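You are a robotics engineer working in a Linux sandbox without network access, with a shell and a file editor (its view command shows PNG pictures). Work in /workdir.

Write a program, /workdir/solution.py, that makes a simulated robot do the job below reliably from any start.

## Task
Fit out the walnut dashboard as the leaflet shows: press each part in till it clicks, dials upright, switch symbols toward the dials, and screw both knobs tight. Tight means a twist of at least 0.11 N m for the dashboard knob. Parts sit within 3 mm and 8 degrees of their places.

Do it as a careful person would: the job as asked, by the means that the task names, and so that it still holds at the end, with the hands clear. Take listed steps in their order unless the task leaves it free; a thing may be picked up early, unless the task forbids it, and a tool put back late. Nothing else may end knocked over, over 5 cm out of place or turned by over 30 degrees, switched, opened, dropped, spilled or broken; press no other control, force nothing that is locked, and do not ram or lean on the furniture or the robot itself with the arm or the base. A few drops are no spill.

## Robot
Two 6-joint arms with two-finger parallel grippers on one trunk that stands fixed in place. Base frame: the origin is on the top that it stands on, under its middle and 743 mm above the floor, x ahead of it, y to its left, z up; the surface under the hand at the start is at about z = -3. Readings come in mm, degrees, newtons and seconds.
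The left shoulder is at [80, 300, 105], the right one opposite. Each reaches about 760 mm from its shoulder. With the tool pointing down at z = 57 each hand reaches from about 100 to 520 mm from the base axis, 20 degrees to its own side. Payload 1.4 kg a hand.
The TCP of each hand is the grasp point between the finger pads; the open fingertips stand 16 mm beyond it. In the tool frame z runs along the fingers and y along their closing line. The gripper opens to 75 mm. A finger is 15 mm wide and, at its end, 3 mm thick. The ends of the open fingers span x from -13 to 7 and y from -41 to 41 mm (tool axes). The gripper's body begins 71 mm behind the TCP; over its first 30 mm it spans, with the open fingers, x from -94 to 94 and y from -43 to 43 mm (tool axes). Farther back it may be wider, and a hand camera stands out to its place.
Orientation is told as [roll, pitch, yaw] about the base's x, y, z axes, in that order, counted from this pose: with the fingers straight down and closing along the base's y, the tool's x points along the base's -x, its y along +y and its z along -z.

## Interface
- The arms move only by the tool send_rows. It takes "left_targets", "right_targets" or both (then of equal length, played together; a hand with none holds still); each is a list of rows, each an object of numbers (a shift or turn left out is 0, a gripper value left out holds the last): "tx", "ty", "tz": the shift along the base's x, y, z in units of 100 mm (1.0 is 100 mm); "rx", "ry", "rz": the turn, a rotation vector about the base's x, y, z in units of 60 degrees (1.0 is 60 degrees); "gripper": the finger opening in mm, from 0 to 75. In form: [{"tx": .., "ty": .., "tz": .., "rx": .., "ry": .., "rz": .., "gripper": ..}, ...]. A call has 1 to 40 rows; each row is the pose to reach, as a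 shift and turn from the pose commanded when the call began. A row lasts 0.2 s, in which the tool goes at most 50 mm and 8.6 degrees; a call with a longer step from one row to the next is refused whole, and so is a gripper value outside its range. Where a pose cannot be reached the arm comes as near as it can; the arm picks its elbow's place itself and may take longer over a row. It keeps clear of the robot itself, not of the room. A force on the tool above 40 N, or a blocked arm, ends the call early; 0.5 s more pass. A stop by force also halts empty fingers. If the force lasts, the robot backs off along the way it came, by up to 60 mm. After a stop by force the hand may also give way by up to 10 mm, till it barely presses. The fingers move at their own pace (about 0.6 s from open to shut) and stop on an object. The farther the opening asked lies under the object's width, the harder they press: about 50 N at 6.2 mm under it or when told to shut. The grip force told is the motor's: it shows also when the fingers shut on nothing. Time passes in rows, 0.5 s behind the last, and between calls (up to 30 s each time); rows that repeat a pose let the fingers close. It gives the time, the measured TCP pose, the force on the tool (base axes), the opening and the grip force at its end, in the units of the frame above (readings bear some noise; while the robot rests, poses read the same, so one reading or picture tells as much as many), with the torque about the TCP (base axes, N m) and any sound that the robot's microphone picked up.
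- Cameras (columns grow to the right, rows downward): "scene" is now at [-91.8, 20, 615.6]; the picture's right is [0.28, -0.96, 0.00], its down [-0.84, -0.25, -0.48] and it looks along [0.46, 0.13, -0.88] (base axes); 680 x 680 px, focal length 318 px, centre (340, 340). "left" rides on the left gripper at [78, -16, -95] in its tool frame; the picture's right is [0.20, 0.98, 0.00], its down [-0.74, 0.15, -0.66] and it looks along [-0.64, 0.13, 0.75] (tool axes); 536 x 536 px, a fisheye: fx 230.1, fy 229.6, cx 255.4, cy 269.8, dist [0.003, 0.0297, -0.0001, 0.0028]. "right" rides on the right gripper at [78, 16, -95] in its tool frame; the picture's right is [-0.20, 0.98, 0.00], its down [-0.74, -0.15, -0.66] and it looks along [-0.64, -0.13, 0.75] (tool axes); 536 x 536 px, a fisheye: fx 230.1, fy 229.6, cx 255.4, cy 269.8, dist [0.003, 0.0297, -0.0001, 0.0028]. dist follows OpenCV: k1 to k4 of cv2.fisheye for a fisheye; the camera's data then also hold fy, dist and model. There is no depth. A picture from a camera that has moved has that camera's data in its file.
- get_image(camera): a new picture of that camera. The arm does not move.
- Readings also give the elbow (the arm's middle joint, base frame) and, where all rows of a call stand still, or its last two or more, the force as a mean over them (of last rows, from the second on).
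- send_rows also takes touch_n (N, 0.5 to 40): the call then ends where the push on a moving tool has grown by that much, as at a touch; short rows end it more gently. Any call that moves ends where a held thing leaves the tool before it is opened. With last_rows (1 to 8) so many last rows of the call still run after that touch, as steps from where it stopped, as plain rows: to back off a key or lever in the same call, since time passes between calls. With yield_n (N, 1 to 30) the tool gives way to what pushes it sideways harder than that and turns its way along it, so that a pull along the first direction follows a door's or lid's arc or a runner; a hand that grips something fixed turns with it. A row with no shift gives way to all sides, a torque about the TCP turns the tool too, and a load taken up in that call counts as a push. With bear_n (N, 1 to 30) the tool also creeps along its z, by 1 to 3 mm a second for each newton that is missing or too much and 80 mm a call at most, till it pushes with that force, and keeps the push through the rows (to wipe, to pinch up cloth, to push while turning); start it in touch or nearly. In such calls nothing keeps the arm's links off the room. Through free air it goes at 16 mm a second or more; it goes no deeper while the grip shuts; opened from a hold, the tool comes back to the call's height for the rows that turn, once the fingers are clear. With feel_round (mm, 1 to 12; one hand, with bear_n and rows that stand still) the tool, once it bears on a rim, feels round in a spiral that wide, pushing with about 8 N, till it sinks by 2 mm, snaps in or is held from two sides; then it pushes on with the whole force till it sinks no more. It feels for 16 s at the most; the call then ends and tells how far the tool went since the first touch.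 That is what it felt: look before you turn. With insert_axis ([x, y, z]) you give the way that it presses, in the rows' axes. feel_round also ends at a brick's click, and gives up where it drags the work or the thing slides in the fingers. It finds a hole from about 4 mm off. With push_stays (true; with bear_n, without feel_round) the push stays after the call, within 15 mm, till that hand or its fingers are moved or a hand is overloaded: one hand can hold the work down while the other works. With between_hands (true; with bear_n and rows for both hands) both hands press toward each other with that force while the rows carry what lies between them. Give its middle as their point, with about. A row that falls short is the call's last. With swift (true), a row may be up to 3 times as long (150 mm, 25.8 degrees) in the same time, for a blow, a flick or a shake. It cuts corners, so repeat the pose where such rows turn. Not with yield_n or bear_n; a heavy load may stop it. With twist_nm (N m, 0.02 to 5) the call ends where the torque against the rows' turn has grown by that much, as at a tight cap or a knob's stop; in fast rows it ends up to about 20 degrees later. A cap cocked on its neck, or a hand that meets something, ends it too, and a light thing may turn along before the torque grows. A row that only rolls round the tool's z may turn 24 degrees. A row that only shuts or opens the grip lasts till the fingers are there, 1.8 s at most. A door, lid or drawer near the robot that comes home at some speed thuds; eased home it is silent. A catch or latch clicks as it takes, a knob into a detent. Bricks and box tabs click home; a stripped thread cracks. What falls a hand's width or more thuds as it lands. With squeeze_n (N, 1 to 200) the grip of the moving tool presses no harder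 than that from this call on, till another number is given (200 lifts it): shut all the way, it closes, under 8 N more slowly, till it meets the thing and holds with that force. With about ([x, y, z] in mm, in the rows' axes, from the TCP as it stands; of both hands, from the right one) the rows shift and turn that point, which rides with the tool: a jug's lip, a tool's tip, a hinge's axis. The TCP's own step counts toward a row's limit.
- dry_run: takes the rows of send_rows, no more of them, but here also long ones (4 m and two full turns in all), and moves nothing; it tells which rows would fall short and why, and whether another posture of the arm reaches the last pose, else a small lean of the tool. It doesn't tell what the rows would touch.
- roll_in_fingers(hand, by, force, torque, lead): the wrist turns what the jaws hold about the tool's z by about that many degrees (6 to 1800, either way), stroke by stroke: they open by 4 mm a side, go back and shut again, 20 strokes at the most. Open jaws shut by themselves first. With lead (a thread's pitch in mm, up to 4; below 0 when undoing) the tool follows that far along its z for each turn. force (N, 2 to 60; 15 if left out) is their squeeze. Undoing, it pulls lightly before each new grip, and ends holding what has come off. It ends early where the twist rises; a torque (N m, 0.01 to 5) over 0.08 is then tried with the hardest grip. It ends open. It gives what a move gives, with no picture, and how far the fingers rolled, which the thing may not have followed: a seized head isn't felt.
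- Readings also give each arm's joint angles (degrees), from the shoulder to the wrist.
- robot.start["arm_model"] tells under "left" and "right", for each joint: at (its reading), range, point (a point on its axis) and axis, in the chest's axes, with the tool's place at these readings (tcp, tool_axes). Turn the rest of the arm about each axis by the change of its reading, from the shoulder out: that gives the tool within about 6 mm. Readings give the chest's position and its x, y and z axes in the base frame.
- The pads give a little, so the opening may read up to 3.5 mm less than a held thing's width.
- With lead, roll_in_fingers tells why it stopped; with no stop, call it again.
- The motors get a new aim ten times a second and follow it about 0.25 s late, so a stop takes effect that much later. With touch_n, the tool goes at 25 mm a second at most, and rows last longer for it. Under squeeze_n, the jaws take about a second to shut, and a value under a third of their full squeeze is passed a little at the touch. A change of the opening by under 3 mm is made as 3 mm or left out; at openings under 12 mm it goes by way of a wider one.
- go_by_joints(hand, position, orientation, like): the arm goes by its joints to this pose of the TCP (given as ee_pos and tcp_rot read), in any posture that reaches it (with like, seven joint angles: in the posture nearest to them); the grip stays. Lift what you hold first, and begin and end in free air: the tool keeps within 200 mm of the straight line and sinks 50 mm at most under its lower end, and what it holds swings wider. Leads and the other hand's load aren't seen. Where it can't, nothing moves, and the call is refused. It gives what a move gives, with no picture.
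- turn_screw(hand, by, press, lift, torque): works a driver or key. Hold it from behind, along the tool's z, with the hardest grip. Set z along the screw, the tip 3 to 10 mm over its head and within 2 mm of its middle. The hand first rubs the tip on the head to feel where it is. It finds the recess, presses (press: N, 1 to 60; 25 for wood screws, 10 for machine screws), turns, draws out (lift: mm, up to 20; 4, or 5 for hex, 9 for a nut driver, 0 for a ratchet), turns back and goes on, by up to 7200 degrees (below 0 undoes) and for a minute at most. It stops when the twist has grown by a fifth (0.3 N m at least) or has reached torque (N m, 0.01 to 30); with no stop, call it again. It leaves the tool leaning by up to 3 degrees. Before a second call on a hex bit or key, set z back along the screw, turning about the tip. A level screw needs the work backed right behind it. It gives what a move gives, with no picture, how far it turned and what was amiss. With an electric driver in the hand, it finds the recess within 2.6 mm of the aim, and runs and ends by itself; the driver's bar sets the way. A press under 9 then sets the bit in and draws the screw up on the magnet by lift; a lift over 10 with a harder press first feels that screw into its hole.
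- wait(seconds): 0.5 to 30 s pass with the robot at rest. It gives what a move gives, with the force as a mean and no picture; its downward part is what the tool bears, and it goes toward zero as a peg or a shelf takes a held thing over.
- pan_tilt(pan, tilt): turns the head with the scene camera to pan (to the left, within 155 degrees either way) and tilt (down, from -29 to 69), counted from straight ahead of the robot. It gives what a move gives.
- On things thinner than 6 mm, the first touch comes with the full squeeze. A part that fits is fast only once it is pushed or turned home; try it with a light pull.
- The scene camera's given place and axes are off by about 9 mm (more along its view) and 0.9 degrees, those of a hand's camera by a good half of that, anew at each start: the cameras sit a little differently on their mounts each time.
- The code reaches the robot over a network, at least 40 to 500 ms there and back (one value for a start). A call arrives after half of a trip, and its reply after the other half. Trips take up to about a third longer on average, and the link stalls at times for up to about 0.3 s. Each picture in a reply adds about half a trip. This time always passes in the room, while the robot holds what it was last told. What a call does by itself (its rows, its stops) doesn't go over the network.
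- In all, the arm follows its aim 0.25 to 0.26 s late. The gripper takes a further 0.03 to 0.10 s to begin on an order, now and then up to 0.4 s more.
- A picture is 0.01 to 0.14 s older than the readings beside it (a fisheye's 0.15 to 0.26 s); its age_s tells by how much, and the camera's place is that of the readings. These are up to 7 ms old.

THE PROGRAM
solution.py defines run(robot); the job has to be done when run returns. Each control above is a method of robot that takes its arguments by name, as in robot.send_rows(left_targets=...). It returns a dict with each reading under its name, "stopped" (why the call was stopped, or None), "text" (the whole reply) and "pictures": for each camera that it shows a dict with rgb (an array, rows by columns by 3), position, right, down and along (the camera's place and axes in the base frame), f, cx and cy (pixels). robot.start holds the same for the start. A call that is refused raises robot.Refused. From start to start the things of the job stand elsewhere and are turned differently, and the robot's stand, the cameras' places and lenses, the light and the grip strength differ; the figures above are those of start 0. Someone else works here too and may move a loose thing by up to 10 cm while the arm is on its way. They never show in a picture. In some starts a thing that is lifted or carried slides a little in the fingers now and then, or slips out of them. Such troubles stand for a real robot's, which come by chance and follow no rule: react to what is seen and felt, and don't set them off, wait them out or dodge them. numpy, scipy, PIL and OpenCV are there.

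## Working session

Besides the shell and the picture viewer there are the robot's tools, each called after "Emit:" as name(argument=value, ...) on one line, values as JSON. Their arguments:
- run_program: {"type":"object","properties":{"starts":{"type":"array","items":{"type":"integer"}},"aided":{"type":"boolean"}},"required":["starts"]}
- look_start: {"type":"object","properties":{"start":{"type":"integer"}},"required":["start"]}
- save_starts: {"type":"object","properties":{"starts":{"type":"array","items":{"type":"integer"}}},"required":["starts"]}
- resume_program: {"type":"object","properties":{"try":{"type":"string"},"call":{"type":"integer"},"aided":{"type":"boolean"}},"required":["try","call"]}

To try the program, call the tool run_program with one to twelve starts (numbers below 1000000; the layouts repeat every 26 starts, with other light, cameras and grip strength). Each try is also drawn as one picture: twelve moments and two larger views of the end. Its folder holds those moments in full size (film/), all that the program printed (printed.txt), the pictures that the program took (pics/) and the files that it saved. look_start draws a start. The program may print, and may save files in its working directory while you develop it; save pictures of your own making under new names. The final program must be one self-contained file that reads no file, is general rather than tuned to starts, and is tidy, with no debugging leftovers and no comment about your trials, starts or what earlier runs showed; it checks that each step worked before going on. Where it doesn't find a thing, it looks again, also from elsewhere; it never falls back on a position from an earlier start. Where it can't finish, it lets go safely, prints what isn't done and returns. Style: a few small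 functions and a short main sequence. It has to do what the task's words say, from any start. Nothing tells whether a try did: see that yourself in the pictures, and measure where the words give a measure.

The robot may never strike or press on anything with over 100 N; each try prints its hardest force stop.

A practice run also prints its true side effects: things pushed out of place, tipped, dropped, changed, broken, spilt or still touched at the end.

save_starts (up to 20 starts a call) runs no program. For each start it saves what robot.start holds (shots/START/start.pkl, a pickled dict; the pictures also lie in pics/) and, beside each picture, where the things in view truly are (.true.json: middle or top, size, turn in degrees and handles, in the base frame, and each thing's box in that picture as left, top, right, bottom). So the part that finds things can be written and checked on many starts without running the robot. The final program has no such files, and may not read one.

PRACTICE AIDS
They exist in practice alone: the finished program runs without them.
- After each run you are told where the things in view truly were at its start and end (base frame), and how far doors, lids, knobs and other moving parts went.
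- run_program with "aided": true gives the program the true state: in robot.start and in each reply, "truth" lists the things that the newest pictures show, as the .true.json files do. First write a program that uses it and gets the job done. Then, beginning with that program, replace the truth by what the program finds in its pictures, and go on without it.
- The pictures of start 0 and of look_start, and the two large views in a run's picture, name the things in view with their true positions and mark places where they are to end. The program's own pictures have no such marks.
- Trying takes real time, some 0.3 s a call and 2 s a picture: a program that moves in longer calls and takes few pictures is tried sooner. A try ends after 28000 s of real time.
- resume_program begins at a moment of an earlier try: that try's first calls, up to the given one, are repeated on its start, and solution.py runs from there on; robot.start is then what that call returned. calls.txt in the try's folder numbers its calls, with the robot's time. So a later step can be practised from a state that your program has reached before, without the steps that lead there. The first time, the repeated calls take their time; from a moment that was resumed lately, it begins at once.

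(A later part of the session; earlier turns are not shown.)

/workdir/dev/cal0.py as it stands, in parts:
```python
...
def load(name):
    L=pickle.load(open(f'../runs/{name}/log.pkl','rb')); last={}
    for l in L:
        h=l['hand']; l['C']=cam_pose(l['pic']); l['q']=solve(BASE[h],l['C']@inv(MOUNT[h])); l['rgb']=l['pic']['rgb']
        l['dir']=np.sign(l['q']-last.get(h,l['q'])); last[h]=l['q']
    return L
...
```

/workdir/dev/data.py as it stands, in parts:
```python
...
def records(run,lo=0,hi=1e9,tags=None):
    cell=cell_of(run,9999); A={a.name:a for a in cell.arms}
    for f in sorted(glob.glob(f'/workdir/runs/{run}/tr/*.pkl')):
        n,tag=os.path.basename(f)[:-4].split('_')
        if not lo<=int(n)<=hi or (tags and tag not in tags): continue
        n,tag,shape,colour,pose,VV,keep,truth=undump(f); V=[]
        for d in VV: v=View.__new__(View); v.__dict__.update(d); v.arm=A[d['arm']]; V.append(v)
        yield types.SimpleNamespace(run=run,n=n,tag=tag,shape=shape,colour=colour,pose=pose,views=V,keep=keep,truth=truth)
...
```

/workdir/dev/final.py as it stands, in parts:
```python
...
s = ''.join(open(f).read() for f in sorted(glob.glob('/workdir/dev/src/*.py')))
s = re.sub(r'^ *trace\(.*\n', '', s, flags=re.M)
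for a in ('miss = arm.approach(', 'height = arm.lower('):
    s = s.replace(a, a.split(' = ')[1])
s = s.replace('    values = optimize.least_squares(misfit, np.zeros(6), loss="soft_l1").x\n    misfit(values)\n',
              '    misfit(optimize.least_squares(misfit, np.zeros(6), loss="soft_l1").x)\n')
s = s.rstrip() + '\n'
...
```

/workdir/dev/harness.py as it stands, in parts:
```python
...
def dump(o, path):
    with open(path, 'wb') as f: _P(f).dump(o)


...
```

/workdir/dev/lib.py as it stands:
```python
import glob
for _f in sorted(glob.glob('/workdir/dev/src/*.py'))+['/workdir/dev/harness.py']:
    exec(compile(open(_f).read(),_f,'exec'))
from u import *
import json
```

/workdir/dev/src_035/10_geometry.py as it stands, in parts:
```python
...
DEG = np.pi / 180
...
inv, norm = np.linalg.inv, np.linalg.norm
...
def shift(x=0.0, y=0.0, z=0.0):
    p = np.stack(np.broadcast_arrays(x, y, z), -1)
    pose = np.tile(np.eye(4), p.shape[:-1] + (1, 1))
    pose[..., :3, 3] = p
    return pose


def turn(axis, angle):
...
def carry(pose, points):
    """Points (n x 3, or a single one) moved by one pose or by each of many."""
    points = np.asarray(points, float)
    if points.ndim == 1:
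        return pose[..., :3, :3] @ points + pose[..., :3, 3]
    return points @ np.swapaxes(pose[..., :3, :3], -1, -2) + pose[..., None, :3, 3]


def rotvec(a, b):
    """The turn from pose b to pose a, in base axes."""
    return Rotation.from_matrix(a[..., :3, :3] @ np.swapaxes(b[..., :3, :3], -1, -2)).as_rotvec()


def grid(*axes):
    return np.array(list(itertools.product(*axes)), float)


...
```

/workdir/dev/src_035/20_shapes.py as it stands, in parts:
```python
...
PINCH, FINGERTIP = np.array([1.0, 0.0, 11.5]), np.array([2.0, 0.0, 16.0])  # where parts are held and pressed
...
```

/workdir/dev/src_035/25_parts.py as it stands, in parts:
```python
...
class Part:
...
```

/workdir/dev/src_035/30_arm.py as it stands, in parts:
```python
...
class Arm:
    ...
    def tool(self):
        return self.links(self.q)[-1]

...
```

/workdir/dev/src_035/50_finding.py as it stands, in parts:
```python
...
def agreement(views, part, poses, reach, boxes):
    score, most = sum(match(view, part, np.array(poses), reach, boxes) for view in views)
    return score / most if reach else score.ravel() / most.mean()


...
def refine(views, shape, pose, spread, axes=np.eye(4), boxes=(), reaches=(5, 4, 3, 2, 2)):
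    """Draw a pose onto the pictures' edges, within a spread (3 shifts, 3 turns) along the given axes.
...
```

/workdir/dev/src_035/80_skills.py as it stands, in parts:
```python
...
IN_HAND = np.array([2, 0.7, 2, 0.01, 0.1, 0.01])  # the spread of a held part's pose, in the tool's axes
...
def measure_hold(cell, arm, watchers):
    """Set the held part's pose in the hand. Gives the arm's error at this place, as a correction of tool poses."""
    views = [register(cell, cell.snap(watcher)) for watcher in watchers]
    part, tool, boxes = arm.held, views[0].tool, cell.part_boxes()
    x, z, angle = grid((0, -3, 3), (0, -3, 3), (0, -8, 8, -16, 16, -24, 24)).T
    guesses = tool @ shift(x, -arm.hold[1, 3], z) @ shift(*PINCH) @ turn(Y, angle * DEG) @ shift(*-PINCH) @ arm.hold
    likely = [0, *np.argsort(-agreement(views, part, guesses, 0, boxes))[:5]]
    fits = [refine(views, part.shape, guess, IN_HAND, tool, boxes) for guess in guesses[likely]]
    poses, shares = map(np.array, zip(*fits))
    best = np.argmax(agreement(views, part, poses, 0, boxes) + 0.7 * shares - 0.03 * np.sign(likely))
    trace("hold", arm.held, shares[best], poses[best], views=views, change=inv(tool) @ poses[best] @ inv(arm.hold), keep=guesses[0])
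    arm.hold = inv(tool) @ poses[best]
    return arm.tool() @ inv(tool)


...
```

```bash
cd /workdir/dev; export OMP_NUM_THREADS=1 OPENBLAS_NUM_THREADS=1; cat > t88.py <<'E'
# one-camera hold measurement against the two-camera result: scores and errors of each candidate
from data import *
out=[]
runs=sorted(os.path.basename(d) for d in glob.glob('/workdir/runs/02[45]_*') if os.path.exists(d+'/tr'))[int(sys.argv[1])::2]
t0=time.time()
for run in runs:
    for r in records(run,tags=('hold',)):
        if len(r.views)<2: continue
        part=Part(r.shape,r.colour); V=r.views[:1]; tool=V[0].tool; hold=inv(tool)@r.keep
        x,z,angle=grid((0,-3,3),(0,-3,3),(0,-8,8,-16,16,-24,24)).T
        guesses=tool@shift(x,-hold[1,3],z)@shift(*PINCH)@turn(Y,angle*DEG)@shift(*-PINCH)@hold
        likely=[0,*np.argsort(-agreement(V,part,guesses,0,()))[:5]]
        poses,shares=map(np.array,zip(*[refine(V,part.shape,g,IN_HAND,tool,()) for g in guesses[likely]]))
        score=agreement(V,part,poses,0,())+0.7*shares
        foot=[0,0,r.shape.bottom]
        out.append((run,r.n,r.shape.name,np.array(likely),score,norm(rotvec(poses,r.pose),axis=1)/DEG,norm((carry(poses,foot)-carry(r.pose,foot))[:,:2],axis=1),
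                    norm(rotvec(poses,r.keep),axis=1)/DEG,norm(rotvec(r.keep,r.pose))/DEG))
    pickle.dump(out,open(f'/tmp/one{sys.argv[1]}.pkl','wb'))
    if time.time()-t0>480: break
print(len(out),time.time()-t0)
E
(python t88.py 0 2>&1 | tail -5 > /tmp/o0.txt &) ; python t88.py 1 2>&1 | tail -5; sleep 20; cat /tmp/o0.txt
```

```text
568 50.34198617935181
616 54.73344540596008
```

```bash
cd /workdir/dev; python - <<'E'
import pickle,numpy as np,collections
R=pickle.load(open('/tmp/one0.pkl','rb'))+pickle.load(open('/tmp/one1.pkl','rb'))
print(len(R),'really turned >8:',sum(r[8]>8 for r in R),'>14',sum(r[8]>14 for r in R))
for name,pen in [(f'flat {p}',lambda r,p=p:p*np.sign(r[3])) for p in (0,.03,.06,.1,.15,.3)]+[(f'.03+{k}/deg',lambda r,k=k:.03*np.sign(r[3])+k*r[7]) for k in (.001,.002,.004,.006,.01)]:
    bad=collections.Counter(); foot=0
    for r in R:
        b=np.argmax(r[4]-pen(r))
        if r[5][b]>9: bad[r[2],'turned' if r[8]>8 else 'still']+=1
        foot+=r[6][b]>2.5
    print(name,sum(bad.values()),foot,dict(bad))
E
```

```text
1184 really turned >8: 21 >14 3
flat 0 82 249 {('lamp', 'still'): 21, ('switch', 'still'): 55, ('lamp', 'turned'): 1, ('vent', 'still'): 2, ('dial', 'still'): 1, ('lighter', 'still'): 2}
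flat 0.03 67 180 {('switch', 'still'): 43, ('lamp', 'still'): 19, ('lamp', 'turned'): 2, ('vent', 'still'): 1, ('dial', 'still'): 1, ('lighter', 'still'): 1}
flat 0.06 48 122 {('switch', 'still'): 31, ('lamp', 'still'): 13, ('lamp', 'turned'): 3, ('vent', 'still'): 1}
flat 0.1 37 88 {('switch', 'still'): 21, ('lamp', 'still'): 11, ('lamp', 'turned'): 4, ('switch', 'turned'): 1}
flat 0.15 25 64 {('lamp', 'turned'): 7, ('switch', 'still'): 14, ('lamp', 'still'): 3, ('switch', 'turned'): 1}
flat 0.3 12 46 {('lamp', 'turned'): 8, ('switch', 'still'): 2, ('switch', 'turned'): 1, ('lamp', 'still'): 1}
.03+0.001/deg 54 168 {('switch', 'still'): 35, ('lamp', 'still'): 16, ('lamp', 'turned'): 2, ('vent', 'still'): 1}
.03+0.002/deg 45 157 {('switch', 'still'): 28, ('lamp', 'still'): 13, ('lamp', 'turned'): 3, ('vent', 'still'): 1}
.03+0.004/deg 29 140 {('switch', 'still'): 15, ('lamp', 'turned'): 3, ('lamp', 'still'): 10, ('switch', 'turned'): 1}
.03+0.006/deg 23 132 {('switch', 'still'): 9, ('lamp', 'turned'): 4, ('lamp', 'still'): 9, ('switch', 'turned'): 1}
.03+0.01/deg 17 117 {('switch', 'still'): 6, ('lamp', 'turned'): 4, ('lamp', 'still'): 6, ('switch', 'turned'): 1}
```

```bash
cd /workdir/dev; python - <<'E'
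f='src/80_skills.py'; s=open(f).read()
old="    best = np.argmax(agreement(views, part, poses, 0, boxes) + 0.7 * shares - 0.03 * np.sign(likely))\n"
new=("    doubt = 0.03 if len(views) > 1 else 0.3  # that it has moved in the fingers; one view tells little of its tilt\n"
     "    best = np.argmax(agreement(views, part, poses, 0, boxes) + 0.7 * shares - doubt * np.sign(likely))\n")
assert s.count(old)==1; open(f,'w').write(s.replace(old,new))
E
python final.py; diff tested_035.txt ../solution.py; python -m py_compile ../solution.py; md5sum ../solution.py
```

```text
undefined set()
unused globals/defs set()
unused attrs set()
unused in overlooks {'seen'}
1749 lines
1498c1498,1499
<     best = np.argmax(agreement(views, part, poses, 0, boxes) + 0.7 * shares - 0.03 * np.sign(likely))
---
>     doubt = 0.03 if len(views) > 1 else 0.3  # that it has moved in the fingers; one view tells little of its tilt
>     best = np.argmax(agreement(views, part, poses, 0, boxes) + 0.7 * shares - doubt * np.sign(likely))
f5529f61c42d48fe61b52ab6d3b96136  ../solution.py
```

Emit:
run_program(starts=[2024,2025,2026,2027,2028,2029,2030,2031,2032,2033,2034,2035])

```text
start 2024: the program ran to its end; ended at 3554 s after 1709 calls; force stops 0; side effects: none; picture: runs/037_start2024/film.png
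truly, at the start (base frame, mm): oil dial gauge middle [474.0, 116.0, 21.0], turned -169.0 degrees; water dial gauge middle [138.0, -29.0, 21.0], turned 102.0 degrees; fuel dial gauge middle [331.0, 375.0, 21.0], turned -8.0 degrees; amps dial gauge middle [187.0, 310.0, 21.0], turned -67.0 degrees; air vent middle [163.0, 463.0, 21.0], turned -78.0 degrees; air vent middle [424.0, 304.0, 21.0], turned -18.0 degrees; lights switch middle [401.0, -282.0, 11.0], turned 51.0 degrees; wipers switch middle [552.0, -273.0, 11.0], turned -12.0 degrees; hazard switch middle [477.0, -512.0, 11.0], turned 50.0 degrees; fan switch middle [151.0, -437.0, 11.0], turned 5.0 degrees; fog switch middle [171.0, -549.0, 11.0], turned 4.0 degrees; green warning lamp middle [387.0, -364.0, 9.0], turned -95.0 degrees; red warning lamp middle [98.0, -176.0, 9.0], turned -134.0 degrees; blue warning lamp middle [494.0, -198.0, 9.0], turned -18.0 degrees; cigar lighter middle [548.0, -387.0, 12.0], turned -121.0 degrees; dashboard knob middle [483.0, -15.0, 12.0], turned 152.0 degrees
truly, at the end (base frame, mm): oil dial gauge middle [376.0, 100.0, 59.0], turned -86.0 degrees; water dial gauge middle [381.0, 24.0, 59.0], turned -85.0 degrees; fuel dial gauge middle [386.0, -51.0, 59.0], turned -85.0 degrees; amps dial gauge middle [391.0, -127.0, 59.0], turned -86.0 degrees; air vent middle [371.0, 176.0, 59.0], turned -166.0 degrees; air vent middle [396.0, -203.0, 59.0], turned -73.0 degrees; lights switch middle [271.0, 79.0, 66.0], turned -86.0 degrees; wipers switch middle [274.0, 30.0, 66.0], turned -86.0 degrees; hazard switch middle [278.0, -20.0, 66.0], turned -86.0 degrees; fan switch middle [281.0, -70.0, 66.0], turned -86.0 degrees; fog switch middle [284.0, -120.0, 66.0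], turned -86.0 degrees; green warning lamp middle [321.0, 33.0, 69.0], turned -165.0 degrees; red warning lamp middle [324.0, -17.0, 69.0], turned -119.0 degrees; blue warning lamp middle [328.0, -67.0, 69.0], turned 170.0 degrees; cigar lighter middle [298.0, -209.0, 66.0], turned 174.0 degrees; dashboard knob middle [276.0, 128.0, 88.0], turned 125.0 degrees
yellow dial: it slipped out of the fingers
chrome lighter: the arm was stopped on its way
chrome lighter: it slipped out of the fingers
chrome lighter: it is not where it was seen
The dashboard is fitted out.

start 2025: the program ran to its end; ended at 3516 s after 1718 calls; force stops 0; side effects: none; picture: runs/037_start2025/film.png
truly, at the start (base frame, mm): oil dial gauge middle [300.0, 287.0, 21.0], turned 123.0 degrees; water dial gauge middle [150.0, 421.0, 21.0], turned -74.0 degrees; fuel dial gauge middle [418.0, 296.0, 21.0], turned -67.0 degrees; amps dial gauge middle [369.0, 431.0, 21.0], turned -138.0 degrees; air vent middle [421.0, 187.0, 21.0], turned -10.0 degrees; air vent middle [-35.0, 165.0, 21.0], turned 56.0 degrees; lights switch middle [457.0, -262.0, 10.0], turned -31.0 degrees; wipers switch middle [571.0, -335.0, 10.0], turned 123.0 degrees; hazard switch middle [237.0, -416.0, 10.0], turned 145.0 degrees; fan switch middle [322.0, -455.0, 10.0], turned -158.0 degrees; fog switch middle [269.0, -566.0, 10.0], turned 130.0 degrees; green warning lamp middle [405.0, -170.0, 8.0], turned 84.0 degrees; red warning lamp middle [442.0, -53.0, 8.0], turned 118.0 degrees; blue warning lamp middle [404.0, -568.0, 8.0], turned -24.0 degrees; cigar lighter middle [172.0, -167.0, 11.0], turned -98.0 degrees; dashboard knob middle [280.0, -351.0, 12.0], turned 4.0 degrees
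truly, at the end (base frame, mm): oil dial gauge middle [325.0, 71.0, 59.0], turned -86.0 degrees; water dial gauge middle [330.0, -4.0, 59.0], turned -86.0 degrees; fuel dial gauge middle [336.0, -80.0, 59.0], turned -85.0 degrees; amps dial gauge middle [341.0, -156.0, 59.0], turned -86.0 degrees; air vent middle [347.0, -232.0, 59.0], turned 24.0 degrees; air vent middle [319.0, 147.0, 59.0], turned 134.0 degrees; lights switch middle [220.0, 50.0, 66.0], turned -86.0 degrees; wipers switch middle [224.0, 0.0, 66.0], turned -86.0 degrees; hazard switch middle [227.0, -50.0, 66.0], turned -86.0 degrees; fan switch middle [231.0, -100.0, 66.0], turned -86.0 degrees; fog switch middle [235.0, -150.0, 66.0], turned -86.0 degrees; green warning lamp middle [270.0, 3.0, 68.0], turned -164.0 degrees; red warning lamp middle [274.0, -47.0, 68.0], turned -96.0 degrees; blue warning lamp middle [278.0, -96.0, 68.0], turned 128.0 degrees; cigar lighter middle [249.0, -239.0, 66.0], turned -33.0 degrees; dashboard knob middle [221.0, 150.0, 88.0], turned 68.0 degrees
chrome lighter: it is not where it was seen
The dashboard is fitted out.

start 2026: the program ran to its end; ended at 3233 s after 1630 calls; force stops 0; side effects: none; picture: runs/037_start2026/film.png
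truly, at the start (base frame, mm): oil dial gauge middle [495.0, 413.0, 15.0], turned 169.0 degrees; water dial gauge middle [243.0, 594.0, 15.0], turned -149.0 degrees; fuel dial gauge middle [337.0, 590.0, 15.0], turned -103.0 degrees; amps dial gauge middle [164.0, 467.0, 15.0], turned 15.0 degrees; air vent middle [333.0, 478.0, 15.0], turned 45.0 degrees; air vent middle [423.0, 294.0, 15.0], turned -45.0 degrees; lights switch middle [466.0, -73.0, 5.0], turned 177.0 degrees; wipers switch middle [445.0, 43.0, 5.0], turned 128.0 degrees; hazard switch middle [82.0, -102.0, 5.0], turned -68.0 degrees; fan switch middle [543.0, -235.0, 5.0], turned 63.0 degrees; fog switch middle [499.0, -334.0, 5.0], turned -63.0 degrees; green warning lamp middle [223.0, -229.0, 3.0], turned -64.0 degrees; red warning lamp middle [95.0, 27.0, 3.0], turned -1.0 degrees; blue warning lamp middle [362.0, -258.0, 3.0], turned -113.0 degrees; cigar lighter middle [336.0, -194.0, 6.0], turned -165.0 degrees; dashboard knob middle [279.0, -233.0, 6.0], turned -91.0 degrees
truly, at the end (base frame, mm): oil dial gauge middle [348.0, 248.0, 53.0], turned -88.0 degrees; water dial gauge middle [351.0, 172.0, 53.0], turned -87.0 degrees; fuel dial gauge middle [353.0, 97.0, 53.0], turned -87.0 degrees; amps dial gauge middle [356.0, 21.0, 53.0], turned -88.0 degrees; air vent middle [345.0, 324.0, 53.0], turned 17.0 degrees; air vent middle [358.0, -55.0, 53.0], turned -103.0 degrees; lights switch middle [243.0, 231.0, 60.0], turned -88.0 degrees; wipers switch middle [244.0, 181.0, 60.0], turned -88.0 degrees; hazard switch middle [246.0, 131.0, 60.0], turned -88.0 degrees; fan switch middle [248.0, 81.0, 60.0], turned -88.0 degrees; fog switch middle [249.0, 31.0, 60.0], turned -88.0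 degrees; green warning lamp middle [291.0, 182.0, 63.0], turned -119.0 degrees; red warning lamp middle [293.0, 133.0, 63.0], turned -167.0 degrees; blue warning lamp middle [294.0, 83.0, 63.0], turned -129.0 degrees; cigar lighter middle [260.0, -59.0, 60.0], turned -38.0 degrees; dashboard knob middle [247.0, 331.0, 82.0], turned 75.0 degrees
white switch: it slipped out of the fingers
white switch: it is not where it was seen
The dashboard is fitted out.

start 2027: the program ran to its end; ended at 3259 s after 1595 calls; force stops 0; side effects: none; picture: runs/037_start2027/film.png
truly, at the start (base frame, mm): oil dial gauge middle [387.0, 510.0, 14.0], turned 103.0 degrees; water dial gauge middle [494.0, 280.0, 14.0], turned -134.0 degrees; amps dial gauge middle [298.0, 528.0, 14.0], turned -15.0 degrees; air vent middle [129.0, 470.0, 14.0], turned 2.0 degrees; air vent middle [506.0, 482.0, 14.0], turned -59.0 degrees; lights switch middle [565.0, -252.0, 4.0], turned 54.0 degrees; wipers switch middle [415.0, -349.0, 4.0], turned -115.0 degrees; hazard switch middle [342.0, -209.0, 4.0], turned 65.0 degrees; fan switch middle [149.0, 69.0, 4.0], turned 161.0 degrees; fog switch middle [450.0, -74.0, 4.0], turned 123.0 degrees; green warning lamp middle [198.0, -184.0, 1.0], turned -114.0 degrees; red warning lamp middle [197.0, -387.0, 1.0], turned -130.0 degrees; blue warning lamp middle [336.0, -380.0, 1.0], turned -47.0 degrees; cigar lighter middle [157.0, -51.0, 5.0], turned -173.0 degrees; dashboard knob middle [136.0, -219.0, 5.0], turned 179.0 degrees; dashboard knob middle [250.0, -264.0, 5.0], turned 116.0 degrees
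truly, at the end (base frame, mm): oil dial gauge middle [404.0, 256.0, 52.0], turned -95.0 degrees; water dial gauge middle [396.0, 180.0, 52.0], turned -95.0 degrees; fuel dial gauge middle [388.0, 104.0, 52.0], turned -95.0 degrees; amps dial gauge middle [381.0, 29.0, 52.0], turned -95.0 degrees; air vent middle [373.0, -47.0, 52.0], turned -106.0 degrees; air vent middle [411.0, 331.0, 52.0], turned -80.0 degrees; lights switch middle [297.0, 252.0, 59.0], turned -96.0 degrees; wipers switch middle [292.0, 202.0, 59.0], turned -96.0 degrees; hazard switch middle [287.0, 153.0, 59.0], turned -96.0 degrees; fan switch middle [282.0, 103.0, 59.0], turned -96.0 degrees; fog switch middle [277.0, 53.0, 59.0], turned -96.0 degrees; green warning lamp middle [338.0, 198.0, 62.0], turned -108.0 degrees; red warning lamp middle [333.0, 148.0, 62.0], turned -175.0 degrees; blue warning lamp middle [328.0, 98.0, 62.0], turned -29.0 degrees; cigar lighter middle [276.0, -37.0, 59.0], turned 172.0 degrees; dashboard knob middle [309.0, 299.0, 81.0], turned -57.0 degrees
black vent: it is not where it was seen
The dashboard is fitted out.

start 2028: the program ran to its end; ended at 3502 s after 1831 calls; force stops 0; side effects: none; picture: runs/037_start2028/film.png
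truly, at the start (base frame, mm): oil dial gauge middle [347.0, 610.0, 13.0], turned -122.0 degrees; water dial gauge middle [53.0, 548.0, 13.0], turned -3.0 degrees; fuel dial gauge middle [516.0, 537.0, 13.0], turned -23.0 degrees; amps dial gauge middle [376.0, 477.0, 13.0], turned 92.0 degrees; air vent middle [470.0, 375.0, 13.0], turned -73.0 degrees; air vent middle [143.0, 588.0, 13.0], turned -122.0 degrees; lights switch middle [454.0, 46.0, 3.0], turned 46.0 degrees; wipers switch middle [69.0, 91.0, 3.0], turned 70.0 degrees; hazard switch middle [159.0, -120.0, 3.0], turned -126.0 degrees; fan switch middle [119.0, -212.0, 3.0], turned -31.0 degrees; fog switch middle [225.0, -284.0, 3.0], turned -75.0 degrees; green warning lamp middle [249.0, -355.0, 1.0], turned -66.0 degrees; red warning lamp middle [565.0, -89.0, 1.0], turned -143.0 degrees; blue warning lamp middle [535.0, -184.0, 1.0], turned 19.0 degrees; cigar lighter middle [36.0, -131.0, 4.0], turned -119.0 degrees; dashboard knob middle [232.0, -124.0, 4.0], turned 146.0 degrees
truly, at the end (base frame, mm): oil dial gauge middle [364.0, 294.0, 51.0], turned -91.0 degrees; water dial gauge middle [362.0, 218.0, 51.0], turned -91.0 degrees; fuel dial gauge middle [360.0, 142.0, 51.0], turned -91.0 degrees; amps dial gauge middle [358.0, 66.0, 51.0], turned -92.0 degrees; air vent middle [355.0, -10.0, 51.0], turned -133.0 degrees; air vent middle [366.0, 370.0, 51.0], turned 176.0 degrees; lights switch middle [258.0, 283.0, 58.0], turned -92.0 degrees; wipers switch middle [256.0, 233.0, 58.0], turned -92.0 degrees; hazard switch middle [255.0, 183.0, 58.0], turned -92.0 degrees; fan switch middle [253.0, 133.0, 58.0], turned -92.0 degrees; fog switch middle [252.0, 83.0, 58.0], turned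 -92.0 degrees; green warning lamp middle [303.0, 232.0, 61.0], turned -153.0 degrees; red warning lamp middle [302.0, 182.0, 61.0], turned -30.0 degrees; blue warning lamp middle [300.0, 132.0, 61.0], turned -60.0 degrees; cigar lighter middle [258.0, -7.0, 58.0], turned 128.0 degrees; dashboard knob middle [267.0, 331.0, 80.0], turned -125.0 degrees
red lamp: it has moved
red lamp: it is not where it was seen
red lamp: it has turned too far in the fingers
blue lamp: it has turned too far in the fingers
The dashboard is fitted out.

start 2029: the program ran to its end; ended at 3464 s after 1621 calls; force stops 0; side effects: none; picture: runs/037_start2029/film.png
truly, at the start (base frame, mm): oil dial gauge middle [491.0, 309.0, 19.0], turned -51.0 degrees; water dial gauge middle [205.0, 726.0, 19.0], turned 7.0 degrees; fuel dial gauge middle [531.0, 637.0, 19.0], turned -26.0 degrees; amps dial gauge middle [227.0, 577.0, 19.0], turned 66.0 degrees; air vent middle [329.0, 751.0, 19.0], turned 31.0 degrees; air vent middle [391.0, 532.0, 19.0], turned 134.0 degrees; lights switch middle [533.0, -88.0, 9.0], turned -64.0 degrees; wipers switch middle [214.0, -221.0, 9.0], turned 8.0 degrees; hazard switch middle [121.0, 4.0, 9.0], turned 71.0 degrees; fan switch middle [491.0, -282.0, 9.0], turned -178.0 degrees; fog switch middle [605.0, -83.0, 9.0], turned -94.0 degrees; green warning lamp middle [536.0, -168.0, 7.0], turned 3.0 degrees; red warning lamp middle [151.0, -230.0, 7.0], turned 93.0 degrees; blue warning lamp middle [478.0, 44.0, 7.0], turned -134.0 degrees; cigar lighter middle [196.0, -82.0, 10.0], turned -109.0 degrees; dashboard knob middle [472.0, -32.0, 10.0], turned 155.0 degrees
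truly, at the end (base frame, mm): oil dial gauge middle [394.0, 337.0, 57.0], turned -95.0 degrees; water dial gauge middle [385.0, 261.0, 57.0], turned -95.0 degrees; fuel dial gauge middle [377.0, 186.0, 57.0], turned -95.0 degrees; amps dial gauge middle [368.0, 110.0, 57.0], turned -96.0 degrees; air vent middle [359.0, 35.0, 57.0], turned -67.0 degrees; air vent middle [402.0, 412.0, 57.0], turned 127.0 degrees; lights switch middle [287.0, 335.0, 64.0], turned -96.0 degrees; wipers switch middle [281.0, 285.0, 64.0], turned -96.0 degrees; hazard switch middle [275.0, 236.0, 64.0], turned -96.0 degrees; fan switch middle [270.0, 186.0, 64.0], turned -96.0 degrees; fog switch middle [264.0, 136.0, 64.0], turned -96.0 degrees; green warning lamp middle [328.0, 280.0, 67.0], turned -32.0 degrees; red warning lamp middle [322.0, 230.0, 67.0], turned -83.0 degrees; blue warning lamp middle [317.0, 181.0, 67.0], turned -154.0 degrees; cigar lighter middle [262.0, 46.0, 64.0], turned -28.0 degrees; dashboard knob middle [300.0, 382.0, 86.0], turned 164.0 degrees
green lamp: it has turned too far in the fingers
The dashboard is fitted out.

start 2030: the program ran to its end; ended at 3034 s after 1644 calls; force stops 0; side effects: none; picture: runs/037_start2030/film.png
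truly, at the start (base frame, mm): oil dial gauge middle [325.0, 141.0, 17.0], turned -81.0 degrees; water dial gauge middle [127.0, -64.0, 17.0], turned 100.0 degrees; fuel dial gauge middle [472.0, -41.0, 17.0], turned 33.0 degrees; amps dial gauge middle [104.0, 32.0, 17.0], turned 42.0 degrees; air vent middle [562.0, 117.0, 17.0], turned 38.0 degrees; air vent middle [83.0, 143.0, 17.0], turned 161.0 degrees; lights switch middle [521.0, -682.0, 7.0], turned -178.0 degrees; wipers switch middle [178.0, -241.0, 7.0], turned 150.0 degrees; hazard switch middle [466.0, -730.0, 7.0], turned -39.0 degrees; fan switch middle [346.0, -649.0, 7.0], turned 5.0 degrees; fog switch middle [179.0, -373.0, 7.0], turned 21.0 degrees; green warning lamp middle [217.0, -680.0, 5.0], turned 39.0 degrees; red warning lamp middle [179.0, -609.0, 5.0], turned 145.0 degrees; blue warning lamp middle [523.0, -394.0, 5.0], turned -87.0 degrees; cigar lighter middle [403.0, -645.0, 8.0], turned -114.0 degrees; dashboard knob middle [624.0, -529.0, 8.0], turned 110.0 degrees
truly, at the end (base frame, mm): oil dial gauge middle [384.0, -104.0, 55.0], turned -86.0 degrees; water dial gauge middle [390.0, -180.0, 55.0], turned -84.0 degrees; fuel dial gauge middle [396.0, -256.0, 55.0], turned -83.0 degrees; amps dial gauge middle [403.0, -331.0, 55.0], turned -85.0 degrees; air vent middle [409.0, -407.0, 55.0], turned -2.0 degrees; air vent middle [378.0, -28.0, 55.0], turned 105.0 degrees; lights switch middle [279.0, -127.0, 63.0], turned -85.0 degrees; wipers switch middle [284.0, -177.0, 63.0], turned -85.0 degrees; hazard switch middle [288.0, -226.0, 63.0], turned -85.0 degrees; fan switch middle [292.0, -276.0, 63.0], turned -85.0 degrees; fog switch middle [296.0, -326.0, 63.0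], turned -85.0 degrees; green warning lamp middle [330.0, -173.0, 65.0], turned -170.0 degrees; red warning lamp middle [335.0, -223.0, 65.0], turned -124.0 degrees; blue warning lamp middle [339.0, -272.0, 65.0], turned -101.0 degrees; cigar lighter middle [311.0, -415.0, 62.0], turned -128.0 degrees; dashboard knob middle [284.0, -78.0, 84.0], turned 98.0 degrees
black vent: it is not where it was seen
The dashboard is fitted out.

start 2031: the program ran to its end; ended at 3199 s after 1679 calls; force stops 0; side effects: none; picture: runs/037_start2031/film.png
truly, at the start (base frame, mm): oil dial gauge middle [461.0, 484.0, 20.0], turned 71.0 degrees; water dial gauge middle [190.0, 546.0, 20.0], turned 101.0 degrees; fuel dial gauge middle [169.0, 698.0, 20.0], turned -149.0 degrees; amps dial gauge middle [286.0, 536.0, 20.0], turned -173.0 degrees; air vent middle [281.0, 673.0, 20.0], turned 174.0 degrees; air vent middle [542.0, 598.0, 20.0], turned -130.0 degrees; lights switch middle [133.0, 20.0, 10.0], turned 166.0 degrees; wipers switch middle [214.0, -216.0, 10.0], turned 11.0 degrees; hazard switch middle [441.0, -25.0, 10.0], turned 52.0 degrees; fan switch middle [510.0, -282.0, 10.0], turned -43.0 degrees; fog switch middle [108.0, 82.0, 10.0], turned -144.0 degrees; green warning lamp middle [523.0, -134.0, 7.0], turned -113.0 degrees; red warning lamp middle [652.0, -180.0, 7.0], turned -45.0 degrees; blue warning lamp middle [195.0, -118.0, 7.0], turned -73.0 degrees; cigar lighter middle [299.0, -60.0, 11.0], turned -20.0 degrees; dashboard knob middle [609.0, -70.0, 11.0], turned 75.0 degrees
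truly, at the end (base frame, mm): oil dial gauge middle [344.0, 324.0, 58.0], turned -86.0 degrees; water dial gauge middle [348.0, 248.0, 58.0], turned -85.0 degrees; fuel dial gauge middle [352.0, 172.0, 58.0], turned -86.0 degrees; amps dial gauge middle [357.0, 96.0, 58.0], turned -87.0 degrees; air vent middle [339.0, 400.0, 58.0], turned 132.0 degrees; air vent middle [361.0, 20.0, 58.0], turned 160.0 degrees; lights switch middle [239.0, 304.0, 65.0], turned -87.0 degrees; wipers switch middle [241.0, 254.0, 65.0], turned -87.0 degrees; hazard switch middle [244.0, 204.0, 65.0], turned -86.0 degrees; fan switch middle [247.0, 154.0, 65.0], turned -87.0 degrees; fog switch middle [250.0, 104.0, 65.0], turned -87.0 degrees; green warning lamp middle [288.0, 257.0, 68.0], turned -98.0 degrees; red warning lamp middle [291.0, 207.0, 68.0], turned -166.0 degrees; blue warning lamp middle [294.0, 157.0, 68.0], turned -130.0 degrees; cigar lighter middle [263.0, 15.0, 65.0], turned -21.0 degrees; dashboard knob middle [244.0, 352.0, 87.0], turned 168.0 degrees
red dial: it is not where it was seen
red lamp: it has turned too far in the fingers
The dashboard is fitted out.

start 2032: the program ran to its end; ended at 3400 s after 1643 calls; force stops 0; side effects: none; picture: runs/037_start2032/film.png
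truly, at the start (base frame, mm): oil dial gauge middle [395.0, 515.0, 14.0], turned -4.0 degrees; water dial gauge middle [151.0, 580.0, 14.0], turned 94.0 degrees; fuel dial gauge middle [-71.0, 509.0, 14.0], turned -106.0 degrees; amps dial gauge middle [392.0, 649.0, 14.0], turned -50.0 degrees; air vent middle [304.0, 558.0, 14.0], turned 16.0 degrees; air vent middle [394.0, 414.0, 14.0], turned -4.0 degrees; lights switch middle [134.0, 83.0, 4.0], turned 30.0 degrees; wipers switch middle [136.0, -94.0, 4.0], turned 55.0 degrees; hazard switch middle [27.0, -87.0, 4.0], turned 16.0 degrees; fan switch middle [226.0, -156.0, 4.0], turned -30.0 degrees; fog switch middle [418.0, 18.0, 4.0], turned 76.0 degrees; green warning lamp middle [43.0, -148.0, 1.0], turned 27.0 degrees; red warning lamp middle [343.0, -215.0, 1.0], turned 84.0 degrees; blue warning lamp middle [372.0, 173.0, 1.0], turned 68.0 degrees; cigar lighter middle [1.0, 83.0, 5.0], turned -17.0 degrees; dashboard knob middle [483.0, -235.0, 5.0], turned -12.0 degrees
truly, at the end (base frame, mm): oil dial gauge middle [296.0, 343.0, 52.0], turned -86.0 degrees; water dial gauge middle [301.0, 267.0, 52.0], turned -85.0 degrees; fuel dial gauge middle [307.0, 191.0, 52.0], turned -85.0 degrees; amps dial gauge middle [312.0, 115.0, 52.0], turned -85.0 degrees; air vent middle [291.0, 419.0, 52.0], turned -10.0 degrees; air vent middle [318.0, 40.0, 52.0], turned -58.0 degrees; lights switch middle [191.0, 321.0, 59.0], turned -86.0 degrees; wipers switch middle [195.0, 271.0, 59.0], turned -86.0 degrees; hazard switch middle [198.0, 222.0, 59.0], turned -86.0 degrees; fan switch middle [202.0, 172.0, 59.0], turned -86.0 degrees; fog switch middle [206.0, 122.0, 59.0], turned -86.0 degrees;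 green warning lamp middle [242.0, 275.0, 62.0], turned -69.0 degrees; red warning lamp middle [245.0, 225.0, 62.0], turned -120.0 degrees; blue warning lamp middle [249.0, 175.0, 62.0], turned -98.0 degrees; cigar lighter middle [220.0, 33.0, 59.0], turned -145.0 degrees; dashboard knob middle [196.0, 370.0, 81.0], turned 71.0 degrees
The dashboard is fitted out.

start 2033: the program ran to its end; ended at 3511 s after 1660 calls; force stops 0; side effects: none; picture: runs/037_start2033/film.png
truly, at the start (base frame, mm): oil dial gauge middle [130.0, 42.0, 21.0], turned 60.0 degrees; water dial gauge middle [283.0, 306.0, 21.0], turned 33.0 degrees; fuel dial gauge middle [417.0, 265.0, 21.0], turned 86.0 degrees; amps dial gauge middle [472.0, 15.0, 21.0], turned 79.0 degrees; air vent middle [182.0, 211.0, 21.0], turned 103.0 degrees; air vent middle [342.0, 406.0, 21.0], turned 40.0 degrees; lights switch middle [287.0, -432.0, 10.0], turned -22.0 degrees; wipers switch middle [175.0, -331.0, 10.0], turned -69.0 degrees; hazard switch middle [313.0, -543.0, 10.0], turned 175.0 degrees; fan switch middle [567.0, -343.0, 10.0], turned -154.0 degrees; fog switch middle [122.0, -449.0, 10.0], turned -75.0 degrees; green warning lamp middle [565.0, -416.0, 8.0], turned -125.0 degrees; red warning lamp middle [392.0, -584.0, 8.0], turned 93.0 degrees; blue warning lamp middle [447.0, -575.0, 8.0], turned -172.0 degrees; cigar lighter middle [138.0, -530.0, 11.0], turned -34.0 degrees; dashboard knob middle [178.0, -430.0, 12.0], turned -95.0 degrees
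truly, at the end (base frame, mm): oil dial gauge middle [382.0, 50.0, 59.0], turned -93.0 degrees; water dial gauge middle [377.0, -26.0, 59.0], turned -93.0 degrees; fuel dial gauge middle [372.0, -102.0, 59.0], turned -92.0 degrees; amps dial gauge middle [368.0, -177.0, 59.0], turned -93.0 degrees; air vent middle [363.0, -253.0, 59.0], turned 40.0 degrees; air vent middle [387.0, 126.0, 59.0], turned -11.0 degrees; lights switch middle [275.0, 43.0, 66.0], turned -94.0 degrees; wipers switch middle [272.0, -7.0, 66.0], turned -94.0 degrees; hazard switch middle [269.0, -57.0, 66.0], turned -94.0 degrees; fan switch middle [266.0, -107.0, 66.0], turned -94.0 degrees; fog switch middle [263.0, -157.0, 66.0], turned -94.0 degrees; green warning lamp middle [319.0, -10.0, 68.0], turned -81.0 degrees; red warning lamp middle [316.0, -60.0, 68.0], turned -82.0 degrees; blue warning lamp middle [313.0, -110.0, 68.0], turned 171.0 degrees; cigar lighter middle [265.0, -247.0, 66.0], turned -108.0 degrees; dashboard knob middle [290.0, 142.0, 88.0], turned 37.0 degrees
The dashboard is fitted out.

start 2034: the program ran to its end; ended at 3114 s after 1578 calls; force stops 0; side effects: none; picture: runs/037_start2034/film.png
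truly, at the start (base frame, mm): oil dial gauge middle [333.0, 314.0, 14.0], turned -168.0 degrees; water dial gauge middle [113.0, 127.0, 14.0], turned -37.0 degrees; fuel dial gauge middle [461.0, 69.0, 14.0], turned 163.0 degrees; amps dial gauge middle [184.0, 233.0, 14.0], turned -16.0 degrees; air vent middle [439.0, 259.0, 14.0], turned -166.0 degrees; air vent middle [468.0, -54.0, 14.0], turned 68.0 degrees; lights switch middle [320.0, -560.0, 4.0], turned 59.0 degrees; wipers switch middle [494.0, -187.0, 4.0], turned 153.0 degrees; hazard switch middle [476.0, -596.0, 4.0], turned -98.0 degrees; fan switch middle [198.0, -174.0, 4.0], turned 61.0 degrees; fog switch middle [337.0, -443.0, 4.0], turned -59.0 degrees; green warning lamp middle [397.0, -368.0, 1.0], turned -83.0 degrees; red warning lamp middle [456.0, -363.0, 1.0], turned -97.0 degrees; blue warning lamp middle [388.0, -546.0, 1.0], turned 72.0 degrees; cigar lighter middle [613.0, -424.0, 5.0], turned 16.0 degrees; dashboard knob middle [427.0, -444.0, 5.0], turned 86.0 degrees
truly, at the end (base frame, mm): oil dial gauge middle [375.0, 4.0, 52.0], turned -83.0 degrees; water dial gauge middle [383.0, -72.0, 52.0], turned -83.0 degrees; fuel dial gauge middle [392.0, -147.0, 52.0], turned -83.0 degrees; amps dial gauge middle [400.0, -223.0, 52.0], turned -83.0 degrees; air vent middle [367.0, 79.0, 52.0], turned 154.0 degrees; air vent middle [408.0, -298.0, 52.0], turned 59.0 degrees; lights switch middle [271.0, -22.0, 59.0], turned -84.0 degrees; wipers switch middle [277.0, -71.0, 59.0], turned -83.0 degrees; hazard switch middle [282.0, -121.0, 59.0], turned -84.0 degrees; fan switch middle [288.0, -171.0, 59.0], turned -83.0 degrees; fog switch middle [293.0, -220.0, 59.0], turned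 -84.0 degrees; green warning lamp middle [323.0, -66.0, 62.0], turned -164.0 degrees; red warning lamp middle [329.0, -116.0, 62.0], turned -91.0 degrees; blue warning lamp middle [334.0, -166.0, 62.0], turned -139.0 degrees; cigar lighter middle [311.0, -309.0, 59.0], turned -113.0 degrees; dashboard knob middle [268.0, 79.0, 81.0], turned 167.0 degrees
green dial: it is not where it was seen
The dashboard is fitted out.

start 2035: the program ran to its end; ended at 2907 s after 1537 calls; force stops 0; side effects: none; picture: runs/037_start2035/film.png
truly, at the start (base frame, mm): oil dial gauge middle [79.0, -116.0, 19.0], turned -71.0 degrees; water dial gauge middle [50.0, 119.0, 19.0], turned 15.0 degrees; fuel dial gauge middle [389.0, 134.0, 19.0], turned 104.0 degrees; amps dial gauge middle [272.0, 165.0, 19.0], turned 47.0 degrees; air vent middle [417.0, 302.0, 19.0], turned 80.0 degrees; air vent middle [458.0, -102.0, 19.0], turned -172.0 degrees; lights switch middle [387.0, -622.0, 8.0], turned -107.0 degrees; wipers switch middle [565.0, -646.0, 8.0], turned -74.0 degrees; hazard switch middle [229.0, -410.0, 9.0], turned -9.0 degrees; fan switch middle [229.0, -660.0, 8.0], turned 113.0 degrees; fog switch middle [326.0, -698.0, 8.0], turned 8.0 degrees; green warning lamp middle [459.0, -665.0, 6.0], turned -117.0 degrees; red warning lamp middle [358.0, -548.0, 6.0], turned 25.0 degrees; cigar lighter middle [163.0, -328.0, 9.0], turned -112.0 degrees; dashboard knob middle [313.0, -476.0, 10.0], turned -115.0 degrees; dashboard knob middle [127.0, -445.0, 10.0], turned -121.0 degrees
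truly, at the end (base frame, mm): oil dial gauge middle [375.0, -77.0, 57.0], turned -85.0 degrees; water dial gauge middle [382.0, -153.0, 57.0], turned -84.0 degrees; fuel dial gauge middle [388.0, -229.0, 57.0], turned -84.0 degrees; amps dial gauge middle [394.0, -304.0, 57.0], turned -85.0 degrees; air vent middle [369.0, -1.0, 57.0], turned 38.0 degrees; air vent middle [400.0, -380.0, 57.0], turned 164.0 degrees; lights switch middle [271.0, -100.0, 64.0], turned -85.0 degrees; wipers switch middle [275.0, -150.0, 64.0], turned -85.0 degrees; hazard switch middle [279.0, -199.0, 64.0], turned -85.0 degrees; fan switch middle [283.0, -249.0, 64.0], turned -85.0 degrees; fog switch middle [287.0, -299.0, 64.0], turned -85.0 degrees; green warning lamp middle [322.0, -146.0, 67.0], turned 83.0 degrees; red warning lamp middle [326.0, -196.0, 67.0], turned -161.0 degrees; blue warning lamp middle [330.0, -245.0, 67.0], turned -167.0 degrees; cigar lighter middle [303.0, -388.0, 64.0], turned -164.0 degrees; dashboard knob middle [271.0, 1.0, 86.0], turned -20.0 degrees
chrome lighter: it slipped out of the fingers
The dashboard is fitted out.
```

```bash
cd /workdir; md5sum solution.py runs/037_start2024/solution.py; cp solution.py dev/tested_037.txt; python - <<'E'
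from PIL import Image, ImageDraw
import glob
W=Image.new('RGB',(4*400,3*400))
for i,s in enumerate(range(2024,2036)):
    m=Image.open(sorted(glob.glob(f'runs/037_start{s}/film/*.png'))[-1]).crop((120,0,520,400)); ImageDraw.Draw(m).text((4,4),str(s),fill='yellow')
    W.paste(m,(i%4*400,i//4*400))
W.save('v/ends037.png')
E
```

```text
f5529f61c42d48fe61b52ab6d3b96136  solution.py
f5529f61c42d48fe61b52ab6d3b96136  runs/037_start2024/solution.py
```

View /workdir/v/ends037.png

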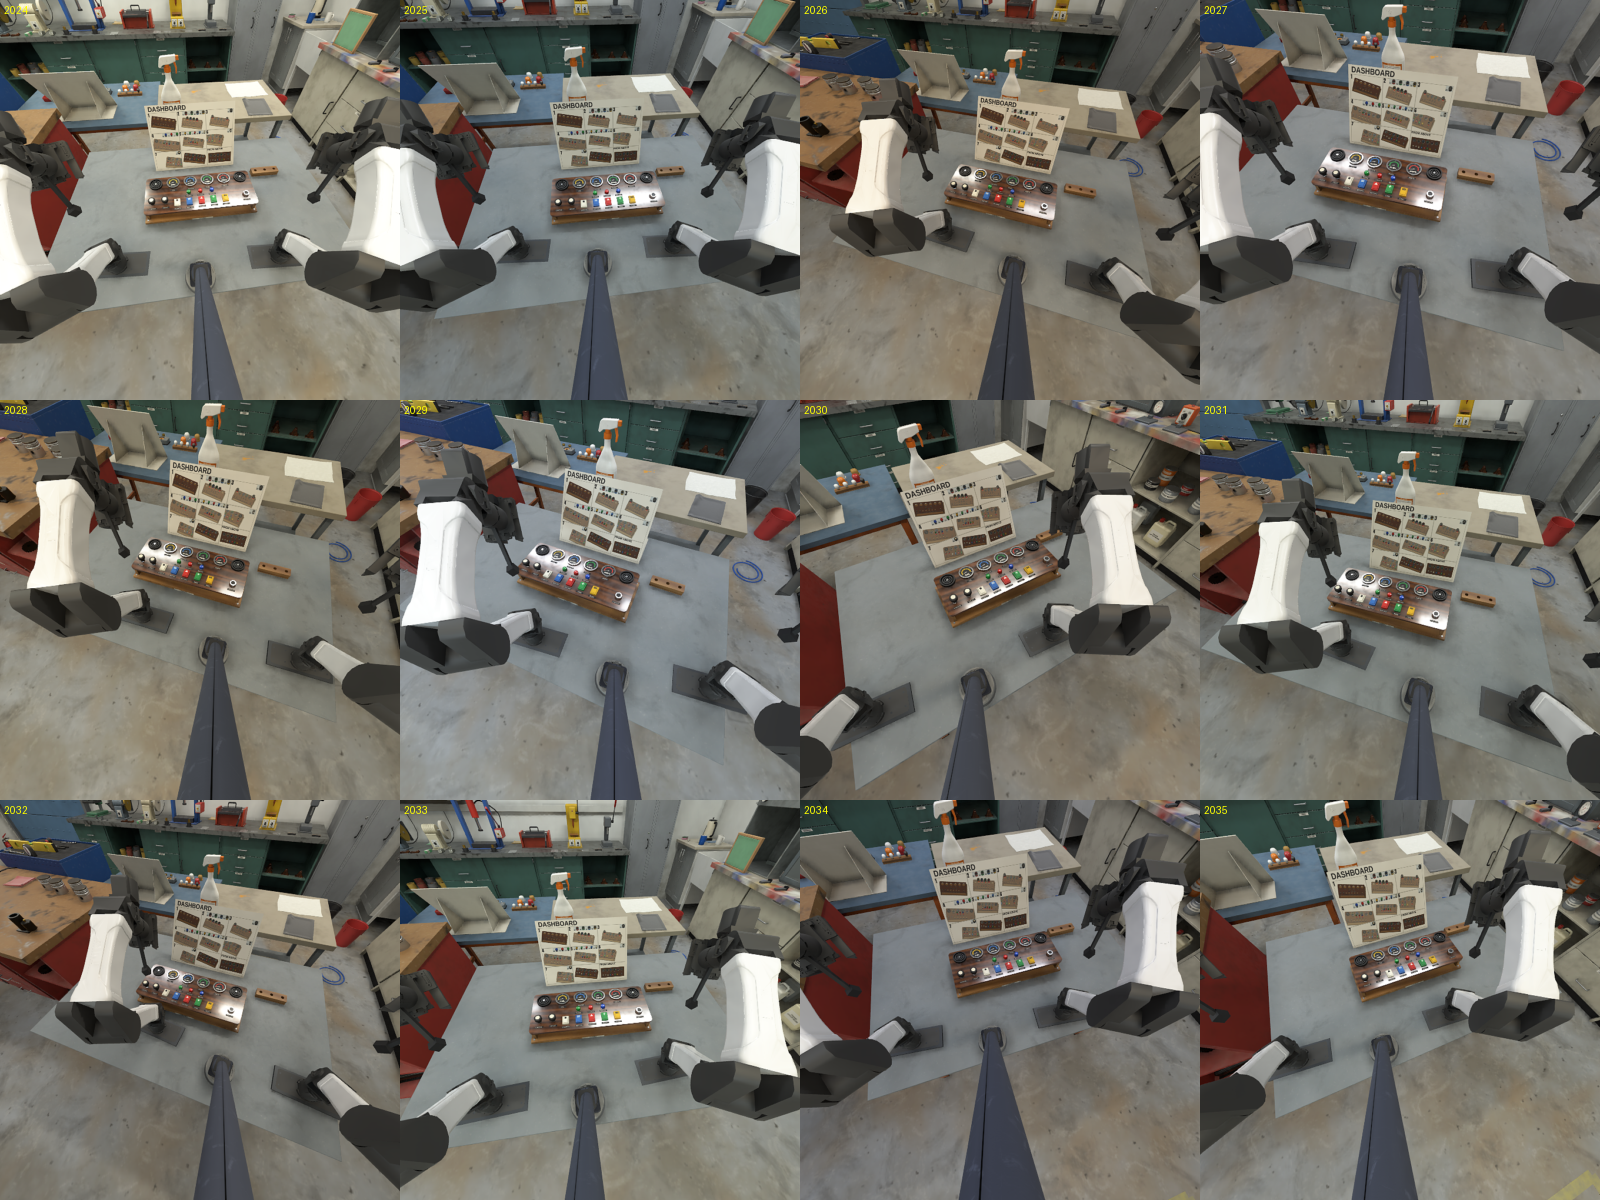

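```bash
cd /workdir; python - <<'E'
from PIL import Image, ImageDraw
import glob
S={2024:(200,196),2025:(205,196),2026:(205,196),2027:(180,185),2028:(190,172),2029:(180,178),2030:(197,182),2031:(190,202),2032:(190,198),2033:(190,215),2034:(205,167),2035:(205,167)}
W=Image.new('RGB',(3*600,4*360))
for i,(s,(x,y)) in enumerate(S.items()):
    m=Image.open(sorted(glob.glob(f'runs/037_start{s}/film/*.png'))[-1]); x+=120
    c=m.crop((x-75,y-45,x+75,y+45)).resize((600,360),Image.LANCZOS); ImageDraw.Draw(c).text((4,4),str(s),fill='yellow')
    W.paste(c,(i%3*600,i//3*360))
W.save('v/ends037z.png')
E
```

```text
(no output)
```

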